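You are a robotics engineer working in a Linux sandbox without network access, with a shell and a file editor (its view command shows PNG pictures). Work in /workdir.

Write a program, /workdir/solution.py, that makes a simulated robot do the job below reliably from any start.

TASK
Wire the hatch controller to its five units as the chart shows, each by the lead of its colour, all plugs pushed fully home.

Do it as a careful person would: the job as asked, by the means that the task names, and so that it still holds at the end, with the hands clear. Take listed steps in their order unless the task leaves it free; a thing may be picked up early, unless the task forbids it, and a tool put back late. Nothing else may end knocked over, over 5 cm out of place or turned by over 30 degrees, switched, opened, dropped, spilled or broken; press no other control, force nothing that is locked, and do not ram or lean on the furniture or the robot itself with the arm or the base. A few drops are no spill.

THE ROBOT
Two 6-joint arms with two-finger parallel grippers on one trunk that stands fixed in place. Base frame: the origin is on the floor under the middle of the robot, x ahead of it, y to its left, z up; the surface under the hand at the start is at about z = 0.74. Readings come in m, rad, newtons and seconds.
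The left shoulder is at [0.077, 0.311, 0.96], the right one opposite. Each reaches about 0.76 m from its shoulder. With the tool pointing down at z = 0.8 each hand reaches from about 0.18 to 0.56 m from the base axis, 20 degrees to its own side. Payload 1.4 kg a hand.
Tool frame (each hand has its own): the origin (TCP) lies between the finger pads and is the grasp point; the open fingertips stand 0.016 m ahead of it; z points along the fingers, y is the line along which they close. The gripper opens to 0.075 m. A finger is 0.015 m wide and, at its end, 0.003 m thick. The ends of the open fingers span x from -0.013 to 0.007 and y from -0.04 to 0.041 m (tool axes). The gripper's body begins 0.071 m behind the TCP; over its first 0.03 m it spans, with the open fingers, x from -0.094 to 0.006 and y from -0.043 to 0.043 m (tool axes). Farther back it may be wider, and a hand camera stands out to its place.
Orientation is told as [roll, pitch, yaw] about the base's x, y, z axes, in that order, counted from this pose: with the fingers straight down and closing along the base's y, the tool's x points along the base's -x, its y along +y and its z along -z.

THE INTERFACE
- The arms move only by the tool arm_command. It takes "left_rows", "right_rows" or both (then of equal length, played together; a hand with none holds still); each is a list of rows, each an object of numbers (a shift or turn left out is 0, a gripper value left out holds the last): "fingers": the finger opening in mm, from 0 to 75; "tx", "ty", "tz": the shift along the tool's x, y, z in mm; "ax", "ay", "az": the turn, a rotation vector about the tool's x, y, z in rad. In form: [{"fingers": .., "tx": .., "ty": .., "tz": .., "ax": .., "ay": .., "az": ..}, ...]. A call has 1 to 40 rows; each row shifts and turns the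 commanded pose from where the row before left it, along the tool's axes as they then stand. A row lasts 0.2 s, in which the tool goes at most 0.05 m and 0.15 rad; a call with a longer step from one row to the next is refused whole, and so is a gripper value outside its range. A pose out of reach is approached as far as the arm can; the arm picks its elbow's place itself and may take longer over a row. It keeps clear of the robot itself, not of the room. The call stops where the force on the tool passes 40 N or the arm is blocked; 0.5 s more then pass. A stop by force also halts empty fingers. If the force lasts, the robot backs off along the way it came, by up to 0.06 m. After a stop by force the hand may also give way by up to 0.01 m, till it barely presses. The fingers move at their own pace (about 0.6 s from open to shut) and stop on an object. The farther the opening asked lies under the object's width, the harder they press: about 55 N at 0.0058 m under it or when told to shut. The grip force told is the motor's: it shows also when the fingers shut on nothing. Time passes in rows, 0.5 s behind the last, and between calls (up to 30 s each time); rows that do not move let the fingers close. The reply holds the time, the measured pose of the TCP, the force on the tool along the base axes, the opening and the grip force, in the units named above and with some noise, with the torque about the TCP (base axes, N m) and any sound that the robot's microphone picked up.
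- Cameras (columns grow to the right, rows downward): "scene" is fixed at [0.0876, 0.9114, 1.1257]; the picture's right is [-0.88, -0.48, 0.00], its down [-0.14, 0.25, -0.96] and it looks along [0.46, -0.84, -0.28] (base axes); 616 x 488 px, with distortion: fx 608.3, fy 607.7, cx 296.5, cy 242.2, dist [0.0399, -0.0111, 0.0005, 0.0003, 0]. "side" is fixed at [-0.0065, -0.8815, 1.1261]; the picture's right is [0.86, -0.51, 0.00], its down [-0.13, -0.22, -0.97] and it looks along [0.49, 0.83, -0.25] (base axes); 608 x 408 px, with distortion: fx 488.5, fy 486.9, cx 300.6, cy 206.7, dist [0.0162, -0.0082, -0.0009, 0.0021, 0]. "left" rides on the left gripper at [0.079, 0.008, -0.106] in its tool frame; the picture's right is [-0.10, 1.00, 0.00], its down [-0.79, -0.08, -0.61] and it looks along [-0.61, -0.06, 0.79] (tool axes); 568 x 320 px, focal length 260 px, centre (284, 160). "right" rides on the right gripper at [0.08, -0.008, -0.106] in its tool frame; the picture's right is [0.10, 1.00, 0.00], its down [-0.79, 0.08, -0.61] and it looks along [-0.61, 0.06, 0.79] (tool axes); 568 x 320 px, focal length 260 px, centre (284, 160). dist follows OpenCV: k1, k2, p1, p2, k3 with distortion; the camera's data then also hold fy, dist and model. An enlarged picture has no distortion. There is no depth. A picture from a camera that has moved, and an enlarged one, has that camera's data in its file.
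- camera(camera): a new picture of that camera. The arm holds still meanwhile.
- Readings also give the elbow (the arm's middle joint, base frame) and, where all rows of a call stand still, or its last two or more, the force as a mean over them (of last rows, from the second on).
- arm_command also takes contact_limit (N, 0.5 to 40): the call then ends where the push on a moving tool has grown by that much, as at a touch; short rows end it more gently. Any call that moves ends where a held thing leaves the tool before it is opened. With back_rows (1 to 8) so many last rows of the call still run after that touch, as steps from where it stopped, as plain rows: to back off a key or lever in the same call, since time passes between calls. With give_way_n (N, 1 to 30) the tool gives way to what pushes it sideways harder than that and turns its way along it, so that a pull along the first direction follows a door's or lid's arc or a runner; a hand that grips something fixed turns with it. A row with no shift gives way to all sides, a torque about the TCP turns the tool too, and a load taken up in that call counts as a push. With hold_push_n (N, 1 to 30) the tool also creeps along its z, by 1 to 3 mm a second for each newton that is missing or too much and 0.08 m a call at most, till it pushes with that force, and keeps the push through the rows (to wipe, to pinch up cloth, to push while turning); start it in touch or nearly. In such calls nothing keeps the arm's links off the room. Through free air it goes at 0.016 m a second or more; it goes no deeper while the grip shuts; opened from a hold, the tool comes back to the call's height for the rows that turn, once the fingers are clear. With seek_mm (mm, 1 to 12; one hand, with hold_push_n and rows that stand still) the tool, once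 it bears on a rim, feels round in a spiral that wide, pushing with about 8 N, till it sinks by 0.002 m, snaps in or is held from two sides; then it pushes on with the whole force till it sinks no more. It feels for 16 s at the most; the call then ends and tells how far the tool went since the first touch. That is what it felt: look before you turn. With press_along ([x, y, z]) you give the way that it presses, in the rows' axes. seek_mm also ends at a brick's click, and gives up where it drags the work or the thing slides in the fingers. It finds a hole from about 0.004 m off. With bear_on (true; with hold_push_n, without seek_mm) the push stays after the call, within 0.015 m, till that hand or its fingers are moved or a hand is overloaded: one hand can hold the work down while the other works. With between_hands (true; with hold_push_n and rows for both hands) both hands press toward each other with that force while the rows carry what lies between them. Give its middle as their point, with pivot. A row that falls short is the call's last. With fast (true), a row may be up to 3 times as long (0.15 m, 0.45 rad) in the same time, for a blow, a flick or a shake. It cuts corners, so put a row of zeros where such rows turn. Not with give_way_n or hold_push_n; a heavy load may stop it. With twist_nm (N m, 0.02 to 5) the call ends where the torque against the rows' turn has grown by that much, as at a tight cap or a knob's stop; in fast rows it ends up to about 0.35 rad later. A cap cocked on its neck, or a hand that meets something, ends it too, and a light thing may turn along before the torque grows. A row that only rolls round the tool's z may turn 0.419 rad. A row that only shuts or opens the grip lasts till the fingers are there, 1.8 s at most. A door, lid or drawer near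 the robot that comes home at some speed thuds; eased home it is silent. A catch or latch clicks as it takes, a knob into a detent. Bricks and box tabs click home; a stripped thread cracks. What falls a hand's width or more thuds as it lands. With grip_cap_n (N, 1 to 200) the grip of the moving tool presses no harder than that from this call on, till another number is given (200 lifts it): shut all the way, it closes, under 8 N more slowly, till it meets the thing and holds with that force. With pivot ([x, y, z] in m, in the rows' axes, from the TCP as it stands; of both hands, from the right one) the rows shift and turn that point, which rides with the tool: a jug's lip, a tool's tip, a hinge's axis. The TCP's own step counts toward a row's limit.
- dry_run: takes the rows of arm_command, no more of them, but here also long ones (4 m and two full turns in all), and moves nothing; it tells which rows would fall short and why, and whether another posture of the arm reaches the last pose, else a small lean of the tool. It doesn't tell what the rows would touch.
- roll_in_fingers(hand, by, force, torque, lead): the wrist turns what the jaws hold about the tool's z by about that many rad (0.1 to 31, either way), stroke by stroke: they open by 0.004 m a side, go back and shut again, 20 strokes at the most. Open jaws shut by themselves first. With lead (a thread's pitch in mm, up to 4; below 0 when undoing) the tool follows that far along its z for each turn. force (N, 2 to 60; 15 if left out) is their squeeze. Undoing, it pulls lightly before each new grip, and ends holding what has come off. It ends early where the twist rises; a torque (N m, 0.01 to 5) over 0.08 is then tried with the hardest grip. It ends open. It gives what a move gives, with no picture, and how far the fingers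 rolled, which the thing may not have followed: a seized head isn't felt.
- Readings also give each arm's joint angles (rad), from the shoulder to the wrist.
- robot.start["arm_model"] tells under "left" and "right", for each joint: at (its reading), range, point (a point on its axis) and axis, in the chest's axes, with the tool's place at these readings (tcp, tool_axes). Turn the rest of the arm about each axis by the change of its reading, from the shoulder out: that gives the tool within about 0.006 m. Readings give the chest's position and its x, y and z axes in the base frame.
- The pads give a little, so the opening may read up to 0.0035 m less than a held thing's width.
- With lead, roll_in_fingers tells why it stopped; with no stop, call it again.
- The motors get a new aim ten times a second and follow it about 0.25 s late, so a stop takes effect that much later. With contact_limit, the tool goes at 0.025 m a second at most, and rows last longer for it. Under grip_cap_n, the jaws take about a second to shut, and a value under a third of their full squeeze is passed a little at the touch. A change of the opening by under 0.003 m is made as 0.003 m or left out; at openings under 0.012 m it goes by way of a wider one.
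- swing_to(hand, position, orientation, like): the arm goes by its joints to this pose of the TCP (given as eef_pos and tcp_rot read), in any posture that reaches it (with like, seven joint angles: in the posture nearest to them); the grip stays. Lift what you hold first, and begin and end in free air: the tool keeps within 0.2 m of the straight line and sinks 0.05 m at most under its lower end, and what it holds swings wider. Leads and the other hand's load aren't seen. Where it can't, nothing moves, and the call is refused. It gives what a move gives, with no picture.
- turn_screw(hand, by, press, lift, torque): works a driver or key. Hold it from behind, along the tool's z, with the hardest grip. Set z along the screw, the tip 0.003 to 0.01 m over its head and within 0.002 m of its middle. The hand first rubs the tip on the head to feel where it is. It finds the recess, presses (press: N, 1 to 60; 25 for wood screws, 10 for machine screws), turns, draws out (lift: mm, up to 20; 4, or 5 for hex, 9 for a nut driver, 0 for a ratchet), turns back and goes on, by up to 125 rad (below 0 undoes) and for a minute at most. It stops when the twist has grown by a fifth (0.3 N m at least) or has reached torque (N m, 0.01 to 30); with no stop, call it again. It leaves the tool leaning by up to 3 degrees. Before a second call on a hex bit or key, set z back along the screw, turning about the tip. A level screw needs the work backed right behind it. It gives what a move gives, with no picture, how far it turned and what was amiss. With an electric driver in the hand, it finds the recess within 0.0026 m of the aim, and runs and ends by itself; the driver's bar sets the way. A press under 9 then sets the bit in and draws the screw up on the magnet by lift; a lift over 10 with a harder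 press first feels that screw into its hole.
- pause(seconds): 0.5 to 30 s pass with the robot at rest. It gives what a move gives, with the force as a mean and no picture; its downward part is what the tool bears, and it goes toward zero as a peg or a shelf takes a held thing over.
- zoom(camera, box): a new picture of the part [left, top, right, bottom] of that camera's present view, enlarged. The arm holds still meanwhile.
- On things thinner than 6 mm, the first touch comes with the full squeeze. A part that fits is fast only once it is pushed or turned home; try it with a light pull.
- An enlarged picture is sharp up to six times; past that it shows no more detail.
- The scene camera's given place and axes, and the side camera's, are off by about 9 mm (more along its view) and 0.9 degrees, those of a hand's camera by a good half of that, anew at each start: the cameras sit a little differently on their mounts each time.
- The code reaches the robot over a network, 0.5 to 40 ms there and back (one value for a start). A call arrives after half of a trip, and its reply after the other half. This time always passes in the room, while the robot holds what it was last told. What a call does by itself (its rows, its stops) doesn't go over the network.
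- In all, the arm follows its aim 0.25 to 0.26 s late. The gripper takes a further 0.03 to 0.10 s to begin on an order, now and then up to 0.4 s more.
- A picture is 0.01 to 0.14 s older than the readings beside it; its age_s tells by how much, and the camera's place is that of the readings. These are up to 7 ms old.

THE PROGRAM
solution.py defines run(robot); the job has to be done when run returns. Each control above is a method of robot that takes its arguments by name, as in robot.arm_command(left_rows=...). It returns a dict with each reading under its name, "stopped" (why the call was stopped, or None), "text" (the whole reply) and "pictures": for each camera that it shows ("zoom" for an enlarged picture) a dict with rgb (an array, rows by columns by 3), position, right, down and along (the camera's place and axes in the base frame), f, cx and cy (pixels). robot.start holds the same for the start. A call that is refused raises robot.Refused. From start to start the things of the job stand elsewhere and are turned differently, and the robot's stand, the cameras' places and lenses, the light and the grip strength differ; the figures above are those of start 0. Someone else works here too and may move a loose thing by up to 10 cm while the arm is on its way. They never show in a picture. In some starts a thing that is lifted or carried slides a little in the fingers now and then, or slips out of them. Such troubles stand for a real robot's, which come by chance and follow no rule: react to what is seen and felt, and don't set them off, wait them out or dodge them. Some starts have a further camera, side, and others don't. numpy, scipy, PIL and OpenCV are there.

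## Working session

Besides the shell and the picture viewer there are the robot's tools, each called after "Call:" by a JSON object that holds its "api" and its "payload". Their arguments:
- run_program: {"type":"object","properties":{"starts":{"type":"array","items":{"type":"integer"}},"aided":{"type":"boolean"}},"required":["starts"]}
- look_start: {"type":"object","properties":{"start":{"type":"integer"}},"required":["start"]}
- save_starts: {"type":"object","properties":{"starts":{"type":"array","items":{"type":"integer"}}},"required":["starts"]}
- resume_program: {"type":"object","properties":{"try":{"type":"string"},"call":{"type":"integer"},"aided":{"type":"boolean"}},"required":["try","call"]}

Start 0 reads:
time_s: 0.0
left_eef_pos: [0.2624, 0.4608, 1.021]
left_tcp_rot: [0.01, -0.004, 0.002]
left_wrist_force: [0.2, 0.4, 0.0]
left_moment: [0.0, -0.01, 0.0]
left_gripper_width: 0.0751
left_grasp_force: 0.1
left_joint angles: [-0.574, 0.087, 0.0, 1.573, 1.475, 1.578, -0.572]
left_elbow: [0.0961, 0.323, 1.223]
right_eef_pos: [0.262, -0.4612, 1.0139]
right_tcp_rot: [-0.014, 0.002, -0.007]
right_wrist_force: [-0.3, -0.3, 0.2]
right_moment: [-0.05, 0.02, -0.01]
right_gripper_width: 0.0751
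right_grasp_force: 0.1
right_joint angles: [-0.574, 0.084, 0.0, 1.602, 1.447, 1.583, -0.567]
right_elbow: [0.0959, -0.323, 1.2228]
chest position: [0.0001, -0.0001, 0.96]
chest axes: [[1.0, 0.0, 0.0], [0.0, 1.0, 0.0], [0.0, 0.0, 1.0]]
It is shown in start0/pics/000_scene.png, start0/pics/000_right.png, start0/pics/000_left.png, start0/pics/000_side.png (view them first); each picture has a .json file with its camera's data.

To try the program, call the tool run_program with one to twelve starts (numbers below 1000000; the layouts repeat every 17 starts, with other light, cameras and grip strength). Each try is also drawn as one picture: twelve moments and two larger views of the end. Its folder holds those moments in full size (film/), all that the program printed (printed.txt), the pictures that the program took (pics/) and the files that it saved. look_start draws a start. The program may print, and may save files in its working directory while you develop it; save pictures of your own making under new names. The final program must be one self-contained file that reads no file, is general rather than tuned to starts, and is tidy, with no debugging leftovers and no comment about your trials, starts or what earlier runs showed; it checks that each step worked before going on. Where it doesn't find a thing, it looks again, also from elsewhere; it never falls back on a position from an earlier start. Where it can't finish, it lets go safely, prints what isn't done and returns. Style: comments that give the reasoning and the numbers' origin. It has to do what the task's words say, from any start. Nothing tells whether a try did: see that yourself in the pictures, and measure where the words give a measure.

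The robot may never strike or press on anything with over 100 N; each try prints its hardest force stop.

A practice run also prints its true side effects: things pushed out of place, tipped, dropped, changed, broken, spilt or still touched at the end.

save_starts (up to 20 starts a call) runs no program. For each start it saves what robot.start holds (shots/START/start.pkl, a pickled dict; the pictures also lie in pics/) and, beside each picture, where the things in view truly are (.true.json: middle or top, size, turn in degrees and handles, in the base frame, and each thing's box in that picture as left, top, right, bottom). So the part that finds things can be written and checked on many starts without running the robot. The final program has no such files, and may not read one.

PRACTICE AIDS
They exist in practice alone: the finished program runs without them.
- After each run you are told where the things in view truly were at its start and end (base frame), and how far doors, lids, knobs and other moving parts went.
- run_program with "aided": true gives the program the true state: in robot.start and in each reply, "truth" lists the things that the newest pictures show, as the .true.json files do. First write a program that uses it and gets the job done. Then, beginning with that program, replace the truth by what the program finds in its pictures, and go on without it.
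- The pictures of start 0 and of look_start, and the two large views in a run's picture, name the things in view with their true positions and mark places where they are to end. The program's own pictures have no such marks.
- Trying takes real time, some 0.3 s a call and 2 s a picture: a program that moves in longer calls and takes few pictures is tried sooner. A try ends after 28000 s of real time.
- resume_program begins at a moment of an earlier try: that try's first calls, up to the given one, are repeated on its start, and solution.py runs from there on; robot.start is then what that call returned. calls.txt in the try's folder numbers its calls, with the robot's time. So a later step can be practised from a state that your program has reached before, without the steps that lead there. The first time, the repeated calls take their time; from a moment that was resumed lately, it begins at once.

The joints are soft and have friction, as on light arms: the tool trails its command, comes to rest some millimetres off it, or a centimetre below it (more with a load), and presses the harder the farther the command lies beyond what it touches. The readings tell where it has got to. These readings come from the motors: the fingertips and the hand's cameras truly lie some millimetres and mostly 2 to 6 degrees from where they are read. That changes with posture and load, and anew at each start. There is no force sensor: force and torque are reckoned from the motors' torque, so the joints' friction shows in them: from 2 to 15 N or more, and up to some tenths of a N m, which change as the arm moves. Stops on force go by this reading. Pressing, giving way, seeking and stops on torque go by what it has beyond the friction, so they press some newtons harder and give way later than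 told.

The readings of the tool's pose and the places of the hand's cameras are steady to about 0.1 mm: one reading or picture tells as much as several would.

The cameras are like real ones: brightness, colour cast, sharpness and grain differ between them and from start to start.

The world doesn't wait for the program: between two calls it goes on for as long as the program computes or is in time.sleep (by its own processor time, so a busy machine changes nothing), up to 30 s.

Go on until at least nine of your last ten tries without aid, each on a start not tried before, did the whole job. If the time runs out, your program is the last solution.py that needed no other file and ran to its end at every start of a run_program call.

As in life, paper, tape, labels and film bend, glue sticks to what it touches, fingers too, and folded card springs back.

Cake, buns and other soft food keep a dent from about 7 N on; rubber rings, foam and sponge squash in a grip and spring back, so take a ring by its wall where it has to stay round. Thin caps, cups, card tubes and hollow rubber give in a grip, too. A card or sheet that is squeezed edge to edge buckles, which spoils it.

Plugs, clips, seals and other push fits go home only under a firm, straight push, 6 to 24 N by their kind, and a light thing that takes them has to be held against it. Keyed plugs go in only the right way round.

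```bash
cd /workdir; ls -laR . | head -50; cat start0/pics/*.json; nproc; free -g; python3 -c "import cv2, numpy, scipy; print(cv2.__version__, numpy.__version__, scipy.__version__)"; python3 --version
```

```text
.:
total 16
drwxr-xr-x  4 agent agent 4096 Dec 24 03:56 .
drwxr-xr-x 22 root  root  4096 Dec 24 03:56 ..
drwxr-xr-x  2 agent agent 4096 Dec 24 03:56 pics
drwxr-xr-x  3 agent agent 4096 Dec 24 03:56 start0

./pics:
total 8
drwxr-xr-x 2 agent agent 4096 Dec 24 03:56 .
drwxr-xr-x 4 agent agent 4096 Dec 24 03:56 ..

./start0:
total 12
drwxr-xr-x 3 agent agent 4096 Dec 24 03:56 .
drwxr-xr-x 4 agent agent 4096 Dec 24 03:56 ..
drwxr-xr-x 2 agent agent 4096 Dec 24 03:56 pics

./start0/pics:
total 1344
drwxr-xr-x 2 agent agent   4096 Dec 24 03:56 .
drwxr-xr-x 3 agent agent   4096 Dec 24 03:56 ..
-rw-r--r-- 1 agent agent    195 Jan  1  1970 000_left.json
-rw-r--r-- 1 agent agent 242877 Jan  1  1970 000_left.png
-rw-r--r-- 1 agent agent    197 Jan  1  1970 000_right.json
-rw-r--r-- 1 agent agent 286270 Jan  1  1970 000_right.png
-rw-r--r-- 1 agent agent    276 Jan  1  1970 000_scene.json
-rw-r--r-- 1 agent agent 441821 Jan  1  1970 000_scene.png
-rw-r--r-- 1 agent agent    278 Jan  1  1970 000_side.json
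-rw-r--r-- 1 agent agent 374739 Jan  1  1970 000_side.png
{"position": [0.1825, 0.4671, 1.1273], "right": [0.095, 0.9954, 0.0106], "down": [0.7849, -0.0814, 0.6142], "along": [0.6123, -0.05, -0.789], "f": 260.1, "cx": 284.0, "cy": 160.0, "age_s": 0.033}{"position": [0.183, -0.4682, 1.121], "right": [-0.0915, 0.9957, -0.0138], "down": [0.7876, 0.0809, 0.6109], "along": [0.6094, 0.045, -0.7915], "f": 260.1, "cx": 284.0, "cy": 160.0, "age_s": 0.035}{"position": [0.0876, 0.9114, 1.1257], "right": [-0.8756, -0.483, 0.0], "down": [-0.1366, 0.2476, -0.9592], "along": [0.4633, -0.8399, -0.2828], "f": 608.3, "cx": 296.5, "cy": 242.2, "fy": 607.7, "dist": [0.0399, -0.0111, 0.0005, 0.0003, 0], "model": "radial", "age_s": 0.038}{"position": [-0.0065, -0.8815, 1.1261], "right": [0.8618, -0.5073, 0.0], "down": [-0.1293, -0.2197, -0.967], "along": [0.4905, 0.8333, -0.2549], "f": 488.5, "cx": 300.6, "cy": 206.7, "fy": 486.9, "dist": [0.0162, -0.0082, -0.0009, 0.0021, 0], "model": "radial", "age_s": 0.029}2
               total        used        free      shared  buff/cache   available
Mem:               3           0           3           0           0           3
Swap:              0           0           0
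4.12.0 2.3.5 1.16.1
Python 3.13.15
```

View /workdir/start0/pics/000_scene.png

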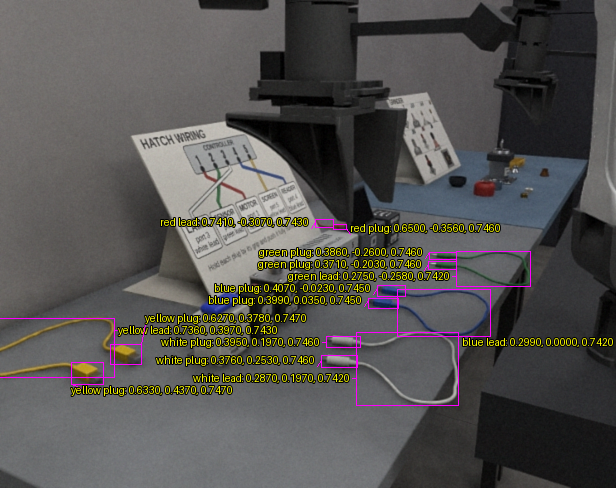

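View /workdir/start0/pics/000_right.png

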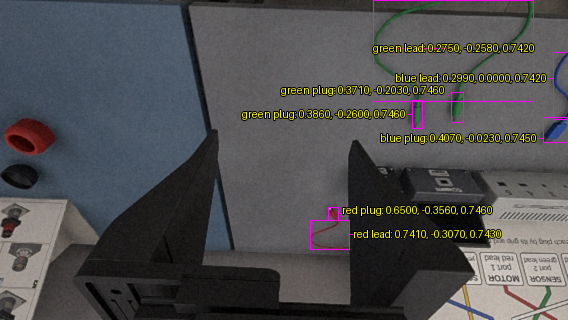

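View /workdir/start0/pics/000_left.png

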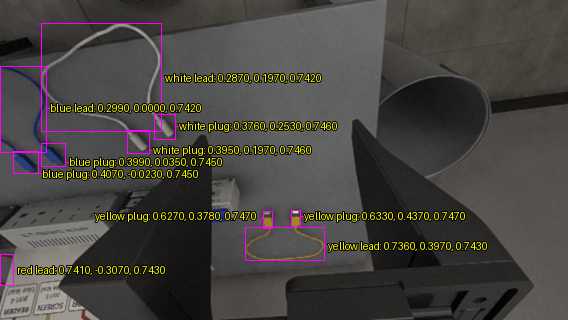

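View /workdir/start0/pics/000_side.png

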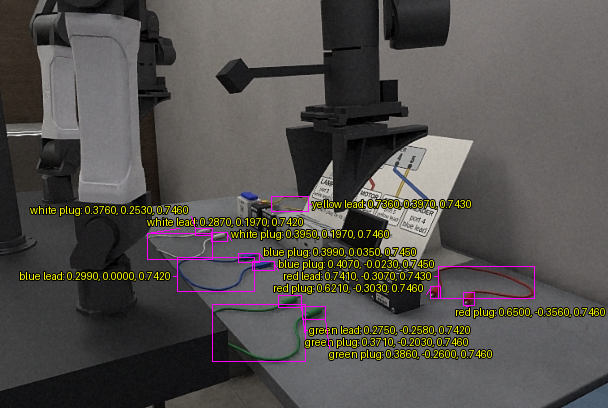

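Call:
{"api": "save_starts", "payload": {"starts": [0,1,2,3,4,5,6,7,8,9,10,11,12,13,14,15,16]}}

```text
shots/0: start.pkl, pics/000_scene.true.json, pics/000_right.true.json, pics/000_left.true.json, pics/000_side.true.json
shots/1: start.pkl, pics/000_scene.true.json, pics/000_right.true.json, pics/000_left.true.json, pics/000_side.true.json
shots/2: start.pkl, pics/000_scene.true.json, pics/000_right.true.json, pics/000_left.true.json, pics/000_side.true.json
shots/3: start.pkl, pics/000_scene.true.json, pics/000_right.true.json, pics/000_left.true.json, pics/000_side.true.json
shots/4: start.pkl, pics/000_scene.true.json, pics/000_right.true.json, pics/000_left.true.json, pics/000_side.true.json
shots/5: start.pkl, pics/000_scene.true.json, pics/000_right.true.json, pics/000_left.true.json, pics/000_side.true.json
shots/6: start.pkl, pics/000_scene.true.json, pics/000_right.true.json, pics/000_left.true.json, pics/000_side.true.json
shots/7: start.pkl, pics/000_scene.true.json, pics/000_right.true.json, pics/000_left.true.json, pics/000_side.true.json
shots/8: start.pkl, pics/000_scene.true.json, pics/000_right.true.json, pics/000_left.true.json, pics/000_side.true.json
shots/9: start.pkl, pics/000_scene.true.json, pics/000_right.true.json, pics/000_left.true.json, pics/000_side.true.json
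shots/10: start.pkl, pics/000_scene.true.json, pics/000_right.true.json, pics/000_left.true.json, pics/000_side.true.json
shots/11: start.pkl, pics/000_scene.true.json, pics/000_right.true.json, pics/000_left.true.json, pics/000_side.true.json
shots/12: start.pkl, pics/000_scene.true.json, pics/000_right.true.json, pics/000_left.true.json, pics/000_side.true.json
shots/13: start.pkl, pics/000_scene.true.json, pics/000_right.true.json, pics/000_left.true.json, pics/000_side.true.json
shots/14: start.pkl, pics/000_scene.true.json, pics/000_right.true.json, pics/000_left.true.json, pics/000_side.true.json
shots/15: start.pkl, pics/000_scene.true.json, pics/000_right.true.json, pics/000_left.true.json, pics/000_side.true.json
shots/16: start.pkl, pics/000_scene.true.json, pics/000_right.true.json, pics/000_left.true.json, pics/000_side.true.json
```

```bash
cd /workdir; ls -R shots/0; cat shots/0/pics/000_scene.true.json; echo; python3 -c "
import pickle
s=pickle.load(open('shots/0/start.pkl','rb'))
for k,v in s.items():
    if k=='pictures':
        for c,p in v.items():
            print(c,{a:(b if a!='rgb' else b.shape) for a,b in p.items()})
    else: print(k,repr(v))
"
```

```text
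shots/0:
pics
start.pkl

shots/0/pics:
000_left.json
000_left.png
000_left.true.json
000_right.json
000_right.png
000_right.true.json
000_scene.json
000_scene.png
000_scene.true.json
000_side.json
000_side.png
000_side.true.json
{"time_s": 0.0, "things": [{"name": "red lead", "centre": [0.741, -0.307, 0.743], "corners": [[0.724, -0.226, 0.742], [0.64, -0.293, 0.746], [0.765, -0.396, 0.742], [0.805, -0.319, 0.742]], "top_z": 0.746, "box": [315, 219, 333, 227]}, {"name": "red plug", "centre": [0.621, -0.303, 0.746], "size": [0.013, 0.013, 0.048], "yaw": 119.0, "tilt": 90, "foot_top_z": [0.74, 0.753]}, {"name": "red plug", "centre": [0.65, -0.356, 0.746], "size": [0.013, 0.013, 0.048], "yaw": 119.0, "tilt": 90, "foot_top_z": [0.74, 0.753], "box": [333, 224, 346, 229]}, {"name": "green lead", "centre": [0.275, -0.258, 0.742], "corners": [[0.348, -0.209, 0.746], [0.219, -0.188, 0.739], [0.261, -0.348, 0.743], [0.363, -0.266, 0.746]], "top_z": 0.746, "box": [456, 251, 530, 286]}, {"name": "green plug", "centre": [0.371, -0.203, 0.746], "size": [0.012, 0.012, 0.052], "yaw": -75.0, "tilt": 90, "foot_top_z": [0.74, 0.752], "box": [428, 261, 456, 269]}, {"name": "green plug", "centre": [0.386, -0.26, 0.746], "size": [0.012, 0.012, 0.052], "yaw": -75.0, "tilt": 90, "foot_top_z": [0.74, 0.752], "box": [429, 252, 456, 259]}, {"name": "white lead", "centre": [0.287, 0.197, 0.742], "corners": [[0.355, 0.247, 0.746], [0.228, 0.266, 0.741], [0.281, 0.104, 0.742], [0.374, 0.191, 0.746]], "top_z": 0.746, "box": [356, 332, 458, 405]}, {"name": "white plug", "centre": [0.376, 0.253, 0.746], "size": [0.013, 0.013, 0.048], "yaw": -75.0, "tilt": 90, "foot_top_z": [0.74, 0.753], "box": [321, 355, 357, 367]}, {"name": "white plug", "centre": [0.395, 0.197, 0.746], "size": [0.013, 0.013, 0.048], "yaw":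 -74.0, "tilt": 90, "foot_top_z": [0.74, 0.753], "box": [326, 336, 360, 347]}, {"name": "yellow lead", "centre": [0.736, 0.397, 0.743], "corners": [[0.656, 0.435, 0.747], [0.65, 0.375, 0.747], [0.762, 0.313, 0.742], [0.779, 0.474, 0.742]], "top_z": 0.747, "box": [-21, 318, 114, 377]}, {"name": "yellow plug", "centre": [0.633, 0.437, 0.747], "size": [0.017, 0.014, 0.051], "yaw": 84.0, "tilt": 90, "foot_top_z": [0.74, 0.754], "box": [71, 362, 103, 384]}, {"name": "yellow plug", "centre": [0.627, 0.378, 0.747], "size": [0.017, 0.014, 0.051], "yaw": 84.0, "tilt": 90, "foot_top_z": [0.74, 0.754], "box": [110, 344, 141, 364]}, {"name": "blue lead", "centre": [0.299, 0.0, 0.742], "corners": [[0.289, 0.094, 0.742], [0.245, 0.014, 0.742], [0.292, -0.091, 0.742], [0.385, -0.024, 0.745]], "top_z": 0.745, "box": [397, 289, 490, 336]}, {"name": "blue plug", "centre": [0.399, 0.035, 0.745], "size": [0.017, 0.01, 0.047], "yaw": -84.0, "tilt": 90, "foot_top_z": [0.74, 0.75], "box": [368, 298, 398, 308]}, {"name": "blue plug", "centre": [0.407, -0.023, 0.745], "size": [0.017, 0.01, 0.047], "yaw": -87.0, "tilt": 90, "foot_top_z": [0.74, 0.75], "box": [377, 285, 405, 296]}]}
stopped None
text 'time_s: 0.0\nleft_eef_pos: [0.2624, 0.4608, 1.021]\nleft_tcp_rot: [0.01, -0.004, 0.002]\nleft_wrist_force: [0.2, 0.4, 0.0]\nleft_moment: [0.0, -0.01, 0.0]\nleft_gripper_width: 0.0751\nleft_grasp_force: 0.1\nleft_joint angles: [-0.574, 0.087, 0.0, 1.573, 1.475, 1.578, -0.572]\nleft_elbow: [0.0961, 0.323, 1.223]\nright_eef_pos: [0.262, -0.4612, 1.0139]\nright_tcp_rot: [-0.014, 0.002, -0.007]\nright_wrist_force: [-0.3, -0.3, 0.2]\nright_moment: [-0.05, 0.02, -0.01]\nright_gripper_width: 0.0751\nright_grasp_force: 0.1\nright_joint angles: [-0.574, 0.084, 0.0, 1.602, 1.447, 1.583, -0.567]\nright_elbow: [0.0959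, -0.323, 1.2228]\nchest position: [0.0001, -0.0001, 0.96]\nchest axes: [[1.0, 0.0, 0.0], [0.0, 1.0, 0.0], [0.0, 0.0, 1.0]]'
time_s 0.0
left_eef_pos [0.2624, 0.4608, 1.021]
left_tcp_rot [0.01, -0.004, 0.002]
left_wrist_force [0.2, 0.4, 0.0]
left_moment [0.0, -0.01, 0.0]
left_gripper_width 0.0751
left_grasp_force 0.1
left_joint angles [-0.574, 0.087, 0.0, 1.573, 1.475, 1.578, -0.572]
left_elbow [0.0961, 0.323, 1.223]
right_eef_pos [0.262, -0.4612, 1.0139]
right_tcp_rot [-0.014, 0.002, -0.007]
right_wrist_force [-0.3, -0.3, 0.2]
right_moment [-0.05, 0.02, -0.01]
right_gripper_width 0.0751
right_grasp_force 0.1
right_joint angles [-0.574, 0.084, 0.0, 1.602, 1.447, 1.583, -0.567]
right_elbow [0.0959, -0.323, 1.2228]
chest position [0.0001, -0.0001, 0.96]
chest axes [[1.0, 0.0, 0.0], [0.0, 1.0, 0.0], [0.0, 0.0, 1.0]]
scene {'position': array([0.0876, 0.9114, 1.1257]), 'right': array([-0.8756, -0.483 ,  0.    ]), 'down': array([-0.1366,  0.2476, -0.9592]), 'along': array([ 0.4633, -0.8399, -0.2828]), 'f': 608.3, 'cx': 296.5, 'cy': 242.2, 'fy': 607.7, 'dist': array([ 0.0399, -0.0111,  0.0005,  0.0003,  0.    ]), 'model': 'radial', 'age_s': 0.038, 'rgb': (488, 616, 3)}
right {'position': array([ 0.183 , -0.4682,  1.121 ]), 'right': array([-0.0915,  0.9957, -0.0138]), 'down': array([0.7876, 0.0809, 0.6109]), 'along': array([ 0.6094,  0.045 , -0.7915]), 'f': 260.1, 'cx': 284.0, 'cy': 160.0, 'age_s': 0.035, 'rgb': (320, 568, 3)}
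left {'position': array([0.1825, 0.4671, 1.1273]), 'right': array([0.095 , 0.9954, 0.0106]), 'down': array([ 0.7849, -0.0814,  0.6142]), 'along': array([ 0.6123, -0.05  , -0.789 ]), 'f': 260.1, 'cx': 284.0, 'cy': 160.0, 'age_s': 0.033, 'rgb': (320, 568, 3)}
side {'position': array([-0.0065, -0.8815,  1.1261]), 'right': array([ 0.8618, -0.5073,  0.    ]), 'down': array([-0.1293, -0.2197, -0.967 ]), 'along': array([ 0.4905,  0.8333, -0.2549]), 'f': 488.5, 'cx': 300.6, 'cy': 206.7, 'fy': 486.9, 'dist': array([ 0.0162, -0.0082, -0.0009,  0.0021,  0.    ]), 'model': 'radial', 'age_s': 0.029, 'rgb': (408, 608, 3)}
arm_model {'left': {'at': [-0.57439, 0.08674, 0.0, 1.57219, 1.47445, 1.57778, -0.57177], 'range': [[-2.58309, 3.01942], [-1.53589, 2.05949], [0.0, 0.0], [0.03491, 3.05433], [-1.53589, 1.53589], [0.03491, 3.10669], [-2.05949, 2.05949]], 'point': [[0.06, 0.3, -0.0409], [0.0768, 0.3108, 0.0], [0.0768, 0.3108, 0.0], [0.096, 0.3233, 0.263], [0.3053, 0.4587, 0.3012], [0.339, 0.4805, 0.2275], [0.3059, 0.4594, 0.1919]], 'axis': [[0.0, 0.0, -1.0], [-0.5433, 0.8396, 0.0], [0.0, 0.0, 0.0], [-0.5433, 0.8396, 0.0], [-0.5433, 0.8396, 0.0], [0.8395, 0.5433, 0.0081], [-0.003, -0.0103, 0.9999]], 'slides': [False, False, False, False, False, False, False], 'tcp': [0.2623, 0.4607, 0.0608], 'tool_axes': [[-1.0, -0.0026, -0.003], [-0.0026, 0.9999, 0.0103], [0.003, 0.0103, -0.9999]]}, 'right': {'at': [-0.57421, 0.08447, 0.0, 1.60291, 1.44775, 1.58284, -0.56793], 'range': [[-2.58309, 3.01942], [-1.53589, 2.05949], [0.0, 0.0], [0.03491, 3.05433], [-1.53589, 1.53589], [0.03491, 3.10669], [-2.05949, 2.05949]], 'point': [[0.06, -0.3, -0.0409], [0.0768, -0.3108, 0.0], [0.0768, -0.3108, 0.0], [0.0955, -0.3229, 0.2631], [0.3057, -0.4589, 0.2941], [0.3392, -0.4806, 0.2204], [0.306, -0.4597, 0.1849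]], 'axis': [[0.0, 0.0, 1.0], [0.5432, 0.8396, 0.0], [0.0, 0.0, 0.0], [0.5432, 0.8396, 0.0], [0.5432, 0.8396, 0.0], [-0.8396, 0.5432, -0.0065], [-0.0011, -0.0136, -0.9999]], 'slides': [False, False, False, False, False, False, False], 'tcp': [0.2619, -0.4612, 0.0539], 'tool_axes': [[-1.0, 0.0063, 0.001], [0.0063, 0.9999, -0.0136], [-0.0011, -0.0136, -0.9999]]}}
```

```bash
cd /workdir; mkdir -p dev view; cat > dev/mont.py <<'E'
import pickle, numpy as np, cv2, json, glob
def load(i): return pickle.load(open(f'/workdir/shots/{i}/start.pkl','rb'))
def mont(ims, cols, size=None):
    h=max(i.shape[0] for i in ims); w=max(i.shape[1] for i in ims)
    rows=(len(ims)+cols-1)//cols
    out=np.zeros((rows*h,cols*w,3),np.uint8)
    for k,i in enumerate(ims):
        if i.ndim==2: i=np.dstack([i]*3)
        r,c=divmod(k,cols); out[r*h:r*h+i.shape[0],c*w:c*w+i.shape[1]]=i
    return out
def save(name,rgb): cv2.imwrite('/workdir/view/'+name, rgb[...,::-1] if rgb.ndim==3 else rgb)
if __name__=='__main__':
    for a,rng in enumerate([range(0,6),range(6,12),range(12,17)]):
        save(f'scene{a}.png',mont([load(i)['pictures']['scene']['rgb'] for i in rng],3))
    for i in range(17):
        s=load(i)
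        print(i,list(s['pictures']), s['pictures']['scene']['position'],s['pictures']['scene']['rgb'].shape, s['left_eef_pos'], s['pictures']['left']['f'], s['pictures']['left']['rgb'].shape, s['chest position'])
        seen={}
        for f in glob.glob(f'/workdir/shots/{i}/pics/*.true.json'):
            for t in json.load(open(f))['things']:
                seen[(t['name'],tuple(t['centre']))]=t
        for k in sorted(seen):
            t=seen[k]
            if 'lead' not in k[0]: print('   ',k,t.get('size'),t.get('yaw'),t.get('tilt'))
E
python3 dev/mont.py
```

```text
0 ['scene', 'right', 'left', 'side'] [0.0876 0.9114 1.1257] (488, 616, 3) [0.2624, 0.4608, 1.021] 260.1 (320, 568, 3) [0.0001, -0.0001, 0.96]
    ('blue plug', (0.399, 0.035, 0.745)) [0.017, 0.01, 0.047] -84.0 90
    ('blue plug', (0.407, -0.023, 0.745)) [0.017, 0.01, 0.047] -87.0 90
    ('green plug', (0.371, -0.203, 0.746)) [0.012, 0.012, 0.052] -75.0 90
    ('green plug', (0.386, -0.26, 0.746)) [0.012, 0.012, 0.052] -75.0 90
    ('red plug', (0.621, -0.303, 0.746)) [0.013, 0.013, 0.048] 119.0 90
    ('red plug', (0.65, -0.356, 0.746)) [0.013, 0.013, 0.048] 119.0 90
    ('white plug', (0.376, 0.253, 0.746)) [0.013, 0.013, 0.048] -75.0 90
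    ('white plug', (0.395, 0.197, 0.746)) [0.013, 0.013, 0.048] -74.0 90
    ('yellow plug', (0.627, 0.378, 0.747)) [0.017, 0.014, 0.051] 84.0 90
    ('yellow plug', (0.633, 0.437, 0.747)) [0.017, 0.014, 0.051] 84.0 90
1 ['scene', 'right', 'left', 'side'] [-0.2742 -0.6633  1.8617] (488, 616, 3) [0.2219, 0.5061, 0.984] 260.1 (320, 568, 3) [0.0002, -0.0, 0.9601]
    ('blue plug', (0.385, 0.135, 0.745)) [0.017, 0.01, 0.047] -94.0 90
    ('blue plug', (0.388, 0.195, 0.745)) [0.017, 0.01, 0.047] -94.0 90
    ('green plug', (0.323, -0.108, 0.746)) [0.012, 0.012, 0.052] -94.0 90
    ('green plug', (0.326, -0.049, 0.746)) [0.012, 0.012, 0.052] -94.0 90
    ('red plug', (0.588, -0.293, 0.746)) [0.013, 0.013, 0.048] 105.0 90
    ('red plug', (0.604, -0.351, 0.746)) [0.013, 0.013, 0.048] 105.0 90
    ('white plug', (0.41, 0.38, 0.746)) [0.013, 0.013, 0.048] -94.0 90
    ('white plug', (0.414, 0.44, 0.746)) [0.013, 0.013, 0.048] -94.0 90
    ('yellow plug', (0.637, 0.457, 0.747)) [0.017, 0.014, 0.051] 96.0 90
    ('yellow plug', (0.643, 0.397, 0.747)) [0.017, 0.014, 0.051] 96.0 90
2 ['scene', 'right', 'left', 'side'] [0.4595 0.5818 1.7405] (488, 616, 3) [0.2785, 0.4371, 0.9835] 260.1 (320, 568, 3) [0.0001, -0.0001, 0.96]
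    ('blue plug', (0.348, -0.106, 0.745)) [0.017, 0.01, 0.047] -93.0 90
    ('blue plug', (0.351, -0.046, 0.745)) [0.017, 0.01, 0.047] -93.0 90
    ('green plug', (0.244, -0.209, 0.747)) [0.012, 0.012, 0.052] -75.0 88
    ('green plug', (0.26, -0.27, 0.746)) [0.012, 0.012, 0.052] -76.0 90
    ('red plug', (0.619, -0.457, 0.746)) [0.013, 0.013, 0.048] 77.0 90
    ('red plug', (0.632, -0.399, 0.746)) [0.013, 0.013, 0.048] 77.0 90
    ('white plug', (0.378, 0.177, 0.746)) [0.013, 0.013, 0.048] -113.0 90
    ('white plug', (0.401, 0.232, 0.746)) [0.013, 0.013, 0.048] -113.0 90
    ('yellow plug', (0.442, 0.387, 0.747)) [0.017, 0.014, 0.051] 119.0 90
    ('yellow plug', (0.471, 0.334, 0.747)) [0.017, 0.014, 0.051] 119.0 90
3 ['scene', 'right', 'left', 'side'] [ 2.650e-02 -2.000e-04  1.478e+00] (488, 616, 3) [0.2794, 0.4384, 0.9832] 260.1 (320, 568, 3) [-0.0001, 0.0001, 0.9602]
    ('blue plug', (0.397, 0.0, 0.745)) [0.017, 0.01, 0.047] -97.0 90
    ('blue plug', (0.404, 0.06, 0.745)) [0.017, 0.01, 0.047] -97.0 90
    ('green plug', (0.361, -0.153, 0.746)) [0.012, 0.012, 0.052] -62.0 90
    ('green plug', (0.389, -0.206, 0.746)) [0.012, 0.012, 0.052] -62.0 90
    ('red plug', (0.402, -0.499, 0.746)) [0.013, 0.013, 0.048] 54.0 90
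    ('red plug', (0.438, -0.451, 0.746)) [0.013, 0.013, 0.048] 54.0 90
    ('white plug', (0.345, 0.16, 0.746)) [0.013, 0.013, 0.048] -124.0 90
    ('white plug', (0.378, 0.21, 0.746)) [0.013, 0.013, 0.048] -124.0 90
    ('yellow plug', (0.515, 0.365, 0.747)) [0.017, 0.014, 0.051] 83.0 90
    ('yellow plug', (0.522, 0.424, 0.747)) [0.017, 0.014, 0.051] 83.0 90
4 ['scene', 'right', 'left', 'side'] [0.2104 0.711  1.6128] (488, 616, 3) [0.3118, 0.1215, 0.9865] 260.1 (320, 568, 3) [-0.0001, -0.0003, 0.96]
    ('blue plug', (0.397, -0.074, 0.745)) [0.017, 0.01, 0.047] -115.0 90
    ('blue plug', (0.423, -0.02, 0.745)) [0.017, 0.01, 0.047] -115.0 90
    ('green plug', (0.351, -0.194, 0.746)) [0.012, 0.012, 0.052] -89.0 90
    ('green plug', (0.352, -0.252, 0.746)) [0.012, 0.012, 0.052] -89.0 90
    ('red plug', (0.553, -0.375, 0.746)) [0.013, 0.013, 0.048] 122.0 90
    ('red plug', (0.585, -0.425, 0.746)) [0.013, 0.013, 0.048] 122.0 90
    ('white plug', (0.31, 0.204, 0.747)) [0.013, 0.013, 0.048] -113.0 90
    ('white plug', (0.334, 0.257, 0.746)) [0.013, 0.013, 0.048] -114.0 90
    ('wiring chart', (0.709, 0.049, 0.873)) [0.42, 0.193, 0.265] -93.0 0
    ('yellow plug', (0.623, 0.385, 0.747)) [0.017, 0.014, 0.051] 127.0 90
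    ('yellow plug', (0.659, 0.338, 0.747)) [0.017, 0.014, 0.051] 127.0 90
5 ['scene', 'right', 'left', 'side'] [-0.0316  0.8899  1.9362] (488, 616, 3) [0.2585, 0.0879, 1.0278] 260.1 (320, 568, 3) [0.0001, 0.0002, 0.9601]
    ('blue plug', (0.398, 0.125, 0.745)) [0.017, 0.01, 0.047] -95.0 90
    ('blue plug', (0.401, 0.066, 0.745)) [0.017, 0.01, 0.047] -91.0 90
    ('green plug', (0.376, -0.252, 0.746)) [0.012, 0.012, 0.052] -82.0 90
    ('green plug', (0.385, -0.312, 0.746)) [0.012, 0.012, 0.052] -82.0 90
    ('red plug', (0.596, -0.442, 0.746)) [0.013, 0.013, 0.048] 52.0 90
    ('red plug', (0.633, -0.395, 0.746)) [0.013, 0.013, 0.048] 52.0 90
    ('white plug', (0.367, 0.294, 0.746)) [0.013, 0.013, 0.048] -69.0 90
    ('white plug', (0.388, 0.238, 0.746)) [0.013, 0.013, 0.048] -69.0 90
    ('wiring chart', (0.662, -0.035, 0.873)) [0.42, 0.193, 0.265] -91.0 0
    ('yellow plug', (0.392, 0.434, 0.747)) [0.017, 0.014, 0.051] 124.0 90
    ('yellow plug', (0.426, 0.385, 0.747)) [0.017, 0.014, 0.051] 124.0 90
6 ['scene', 'right', 'left', 'side'] [0.4949 0.6409 1.7396] (488, 616, 3) [0.2624, 0.4624, 1.0268] 260.1 (320, 568, 3) [0.0002, -0.0001, 0.96]
    ('blue plug', (0.401, -0.039, 0.745)) [0.017, 0.01, 0.047] -60.0 90
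    ('blue plug', (0.431, -0.091, 0.745)) [0.017, 0.01, 0.047] -60.0 90
    ('green plug', (0.376, -0.158, 0.746)) [0.012, 0.012, 0.052] -69.0 90
    ('green plug', (0.397, -0.214, 0.746)) [0.012, 0.012, 0.052] -69.0 90
    ('red plug', (0.597, -0.455, 0.746)) [0.013, 0.013, 0.048] 76.0 90
    ('red plug', (0.612, -0.397, 0.746)) [0.013, 0.013, 0.048] 76.0 90
    ('white plug', (0.4, 0.242, 0.746)) [0.013, 0.013, 0.048] -97.0 90
    ('white plug', (0.407, 0.301, 0.746)) [0.013, 0.013, 0.048] -97.0 90
    ('yellow plug', (0.623, 0.467, 0.747)) [0.017, 0.014, 0.051] 102.0 90
    ('yellow plug', (0.636, 0.408, 0.747)) [0.017, 0.014, 0.051] 102.0 90
7 ['scene', 'right', 'left', 'side'] [0.59   0.9023 1.9331] (488, 616, 3) [0.3057, 0.1252, 0.9865] 260.1 (320, 568, 3) [0.0001, -0.0001, 0.96]
    ('blue plug', (0.351, -0.049, 0.745)) [0.017, 0.01, 0.047] -111.0 90
    ('blue plug', (0.372, 0.008, 0.745)) [0.017, 0.01, 0.047] -111.0 90
    ('green plug', (0.396, -0.129, 0.746)) [0.012, 0.012, 0.052] -81.0 90
    ('green plug', (0.405, -0.188, 0.746)) [0.012, 0.012, 0.052] -81.0 90
    ('red plug', (0.602, -0.447, 0.746)) [0.013, 0.013, 0.048] 60.0 90
    ('red plug', (0.632, -0.395, 0.746)) [0.013, 0.013, 0.048] 60.0 90
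    ('white plug', (0.379, 0.261, 0.746)) [0.013, 0.013, 0.048] -96.0 90
    ('white plug', (0.385, 0.321, 0.746)) [0.013, 0.013, 0.048] -96.0 90
    ('wiring chart', (0.664, 0.028, 0.873)) [0.42, 0.193, 0.265] -94.0 0
    ('yellow plug', (0.659, 0.293, 0.747)) [0.017, 0.014, 0.051] 85.0 90
    ('yellow plug', (0.664, 0.353, 0.747)) [0.017, 0.014, 0.051] 85.0 90
8 ['scene', 'right', 'left', 'side'] [0.1116 0.8504 1.464 ] (488, 616, 3) [0.2875, 0.166, 0.9858] 260.1 (320, 568, 3) [-0.0, 0.0, 0.9599]
    ('blue plug', (0.336, -0.002, 0.745)) [0.017, 0.01, 0.047] -93.0 90
    ('blue plug', (0.339, 0.057, 0.745)) [0.017, 0.01, 0.047] -93.0 90
    ('green plug', (0.326, -0.219, 0.746)) [0.012, 0.012, 0.052] -93.0 90
    ('green plug', (0.329, -0.16, 0.746)) [0.012, 0.012, 0.052] -93.0 90
    ('red plug', (0.625, -0.319, 0.746)) [0.013, 0.013, 0.048] 108.0 90
    ('red plug', (0.643, -0.376, 0.746)) [0.013, 0.013, 0.048] 108.0 90
    ('white plug', (0.375, 0.19, 0.746)) [0.013, 0.013, 0.048] -73.0 90
    ('white plug', (0.392, 0.133, 0.746)) [0.013, 0.013, 0.048] -73.0 90
    ('wiring chart', (0.642, 0.082, 0.873)) [0.42, 0.193, 0.265] -90.0 0
    ('yellow plug', (0.407, 0.441, 0.747)) [0.017, 0.014, 0.051] 55.0 90
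    ('yellow plug', (0.442, 0.49, 0.747)) [0.017, 0.014, 0.051] 55.0 90
9 ['scene', 'right', 'left', 'side'] [0.5559 0.726  1.6342] (488, 616, 3) [0.321, 0.2283, 1.0088] 260.1 (320, 568, 3) [-0.0001, 0.0, 0.9599]
    ('blue plug', (0.368, 0.016, 0.745)) [0.017, 0.01, 0.047] -122.0 90
    ('blue plug', (0.4, 0.067, 0.745)) [0.017, 0.01, 0.047] -122.0 90
    ('green plug', (0.411, -0.162, 0.746)) [0.012, 0.012, 0.052] -88.0 90
    ('green plug', (0.412, -0.221, 0.746)) [0.012, 0.012, 0.052] -88.0 90
    ('red plug', (0.531, -0.384, 0.746)) [0.013, 0.013, 0.048] 76.0 90
    ('red plug', (0.546, -0.326, 0.746)) [0.013, 0.013, 0.048] 76.0 90
    ('white plug', (0.363, 0.278, 0.746)) [0.013, 0.013, 0.048] -115.0 90
    ('white plug', (0.388, 0.332, 0.746)) [0.013, 0.013, 0.048] -115.0 90
    ('wiring chart', (0.651, 0.095, 0.873)) [0.42, 0.193, 0.265] -86.0 0
    ('yellow plug', (0.634, 0.451, 0.747)) [0.017, 0.014, 0.051] 91.0 90
    ('yellow plug', (0.635, 0.391, 0.747)) [0.017, 0.014, 0.051] 91.0 90
10 ['scene', 'right', 'left', 'side'] [0.0788 0.7314 1.5525] (488, 616, 3) [0.2481, 0.1117, 1.0226] 260.1 (320, 568, 3) [-0.0, -0.0002, 0.9599]
    ('blue plug', (0.376, -0.066, 0.745)) [0.017, 0.01, 0.047] -117.0 90
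    ('blue plug', (0.403, -0.013, 0.745)) [0.017, 0.01, 0.047] -117.0 90
    ('green plug', (0.369, -0.237, 0.746)) [0.012, 0.012, 0.052] -102.0 90
    ('green plug', (0.381, -0.179, 0.746)) [0.012, 0.012, 0.052] -102.0 90
    ('red plug', (0.574, -0.211, 0.746)) [0.013, 0.013, 0.048] 102.0 90
    ('red plug', (0.586, -0.269, 0.746)) [0.013, 0.013, 0.048] 101.0 90
    ('white plug', (0.372, 0.301, 0.746)) [0.013, 0.013, 0.048] -120.0 90
    ('white plug', (0.401, 0.353, 0.746)) [0.013, 0.013, 0.048] -120.0 90
    ('yellow plug', (0.51, 0.479, 0.747)) [0.017, 0.014, 0.051] 95.0 90
    ('yellow plug', (0.515, 0.419, 0.747)) [0.017, 0.014, 0.051] 95.0 90
11 ['scene', 'right', 'left', 'side'] [-0.1644 -1.0391  1.5773] (488, 616, 3) [0.3022, 0.1392, 1.0126] 260.1 (320, 568, 3) [-0.0001, -0.0001, 0.96]
    ('blue plug', (0.392, -0.076, 0.745)) [0.017, 0.01, 0.047] -99.0 90
    ('blue plug', (0.403, -0.018, 0.745)) [0.017, 0.01, 0.047] -97.0 90
    ('green plug', (0.249, -0.147, 0.747)) [0.012, 0.012, 0.052] -86.0 88
    ('green plug', (0.254, -0.208, 0.746)) [0.012, 0.012, 0.052] -86.0 90
    ('red plug', (0.451, -0.402, 0.746)) [0.013, 0.013, 0.048] 99.0 90
    ('red plug', (0.46, -0.461, 0.746)) [0.013, 0.013, 0.048] 99.0 90
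    ('white plug', (0.405, 0.126, 0.746)) [0.013, 0.013, 0.048] -93.0 90
    ('white plug', (0.409, 0.189, 0.746)) [0.013, 0.013, 0.048] -90.0 90
    ('wiring chart', (0.672, -0.093, 0.873)) [0.42, 0.193, 0.265] -88.0 0
    ('yellow plug', (0.608, 0.295, 0.747)) [0.017, 0.014, 0.051] 69.0 90
    ('yellow plug', (0.63, 0.351, 0.747)) [0.017, 0.014, 0.051] 69.0 90
12 ['scene', 'right', 'left', 'side'] [0.6979 0.5506 1.7248] (488, 616, 3) [0.3298, 0.2181, 0.9861] 260.1 (320, 568, 3) [0.0001, 0.0, 0.9599]
    ('blue plug', (0.445, 0.035, 0.745)) [0.017, 0.01, 0.047] -103.0 90
    ('blue plug', (0.458, 0.093, 0.745)) [0.017, 0.01, 0.047] -103.0 90
    ('green plug', (0.438, -0.213, 0.746)) [0.012, 0.012, 0.052] -109.0 90
    ('green plug', (0.457, -0.157, 0.746)) [0.012, 0.012, 0.052] -109.0 90
    ('red plug', (0.544, -0.378, 0.746)) [0.013, 0.013, 0.048] 67.0 90
    ('red plug', (0.567, -0.323, 0.746)) [0.013, 0.013, 0.048] 67.0 90
    ('white plug', (0.4, 0.356, 0.746)) [0.013, 0.013, 0.048] -66.0 90
    ('white plug', (0.424, 0.301, 0.746)) [0.013, 0.013, 0.048] -66.0 90
    ('wiring chart', (0.71, 0.0, 0.873)) [0.42, 0.193, 0.265] -89.0 0
    ('yellow plug', (0.61, 0.421, 0.747)) [0.017, 0.014, 0.051] 72.0 90
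    ('yellow plug', (0.628, 0.478, 0.747)) [0.017, 0.014, 0.051] 72.0 90
13 ['scene', 'right', 'left', 'side'] [-0.0298 -0.7612  1.9883] (488, 616, 3) [0.2646, 0.4627, 0.9853] 260.1 (320, 568, 3) [-0.0, 0.0001, 0.9599]
    ('blue plug', (0.436, 0.102, 0.745)) [0.017, 0.01, 0.047] -70.0 90
    ('blue plug', (0.457, 0.046, 0.745)) [0.017, 0.01, 0.047] -70.0 90
    ('green plug', (0.347, -0.202, 0.746)) [0.012, 0.012, 0.052] -71.0 90
    ('green plug', (0.367, -0.257, 0.746)) [0.012, 0.012, 0.052] -71.0 90
    ('red plug', (0.576, -0.464, 0.746)) [0.013, 0.013, 0.048] 79.0 90
    ('red plug', (0.588, -0.405, 0.746)) [0.013, 0.013, 0.048] 79.0 90
    ('white plug', (0.379, 0.198, 0.746)) [0.013, 0.013, 0.048] -113.0 90
    ('white plug', (0.403, 0.253, 0.746)) [0.013, 0.013, 0.048] -113.0 90
    ('yellow plug', (0.593, 0.416, 0.747)) [0.017, 0.014, 0.051] 117.0 90
    ('yellow plug', (0.62, 0.363, 0.747)) [0.017, 0.014, 0.051] 117.0 90
14 ['scene', 'right', 'left', 'side'] [-0.0064 -0.5043  1.7   ] (488, 616, 3) [0.2636, 0.4645, 0.9844] 260.1 (320, 568, 3) [-0.0, 0.0002, 0.9601]
    ('blue plug', (0.412, 0.127, 0.745)) [0.017, 0.01, 0.047] -57.0 90
    ('blue plug', (0.45, 0.064, 0.745)) [0.017, 0.01, 0.047] -69.0 90
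    ('green plug', (0.444, -0.146, 0.746)) [0.012, 0.012, 0.052] -109.0 90
    ('green plug', (0.474, -0.093, 0.746)) [0.012, 0.012, 0.052] -108.0 90
    ('red plug', (0.598, -0.417, 0.746)) [0.013, 0.013, 0.048] 117.0 90
    ('red plug', (0.625, -0.47, 0.746)) [0.013, 0.013, 0.048] 117.0 90
    ('white plug', (0.42, 0.283, 0.746)) [0.013, 0.013, 0.048] -85.0 90
    ('white plug', (0.425, 0.223, 0.746)) [0.013, 0.013, 0.048] -85.0 90
    ('yellow plug', (0.542, 0.496, 0.747)) [0.017, 0.014, 0.051] 90.0 90
    ('yellow plug', (0.543, 0.436, 0.747)) [0.017, 0.014, 0.051] 90.0 90
15 ['scene', 'right', 'left', 'side'] [-0.1604 -0.8371  1.3995] (488, 616, 3) [0.2682, 0.0585, 0.9866] 260.1 (320, 568, 3) [-0.0, -0.0001, 0.9601]
    ('blue plug', (0.362, -0.189, 0.745)) [0.017, 0.01, 0.047] -103.0 90
    ('blue plug', (0.375, -0.13, 0.745)) [0.017, 0.01, 0.047] -103.0 90
    ('green plug', (0.336, -0.328, 0.746)) [0.012, 0.012, 0.052] -53.0 90
    ('green plug', (0.372, -0.376, 0.746)) [0.012, 0.012, 0.052] -53.0 90
    ('red plug', (0.434, -0.567, 0.746)) [0.013, 0.013, 0.048] 65.0 90
    ('red plug', (0.46, -0.513, 0.746)) [0.013, 0.013, 0.048] 65.0 90
    ('white plug', (0.327, 0.084, 0.746)) [0.013, 0.013, 0.048] -122.0 90
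    ('white plug', (0.358, 0.135, 0.746)) [0.013, 0.013, 0.048] -122.0 90
    ('wiring chart', (0.662, -0.133, 0.873)) [0.42, 0.193, 0.265] -92.0 0
    ('yellow plug', (0.578, 0.248, 0.747)) [0.017, 0.014, 0.051] 70.0 90
    ('yellow plug', (0.599, 0.304, 0.747)) [0.017, 0.014, 0.051] 70.0 90
16 ['scene', 'right', 'left', 'side'] [0.0505 0.7654 1.4532] (488, 616, 3) [0.3133, 0.1198, 0.9876] 260.1 (320, 568, 3) [-0.0001, -0.0001, 0.9601]
    ('blue plug', (0.405, 0.079, 0.745)) [0.017, 0.01, 0.047] -53.0 90
    ('blue plug', (0.441, 0.032, 0.745)) [0.017, 0.01, 0.047] -53.0 90
    ('green plug', (0.393, -0.204, 0.746)) [0.012, 0.012, 0.052] -115.0 90
    ('green plug', (0.414, -0.144, 0.746)) [0.012, 0.012, 0.052] -115.0 90
    ('red plug', (0.543, -0.402, 0.746)) [0.013, 0.013, 0.048] 112.0 90
    ('red plug', (0.566, -0.457, 0.746)) [0.013, 0.013, 0.048] 112.0 90
    ('white plug', (0.41, 0.294, 0.746)) [0.013, 0.013, 0.048] -59.0 90
    ('white plug', (0.441, 0.242, 0.746)) [0.013, 0.013, 0.048] -59.0 90
    ('wiring chart', (0.712, -0.026, 0.873)) [0.42, 0.193, 0.265] -88.0 0
    ('yellow plug', (0.498, 0.442, 0.747)) [0.017, 0.014, 0.051] 114.0 90
    ('yellow plug', (0.523, 0.388, 0.747)) [0.017, 0.014, 0.051] 114.0 90
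```

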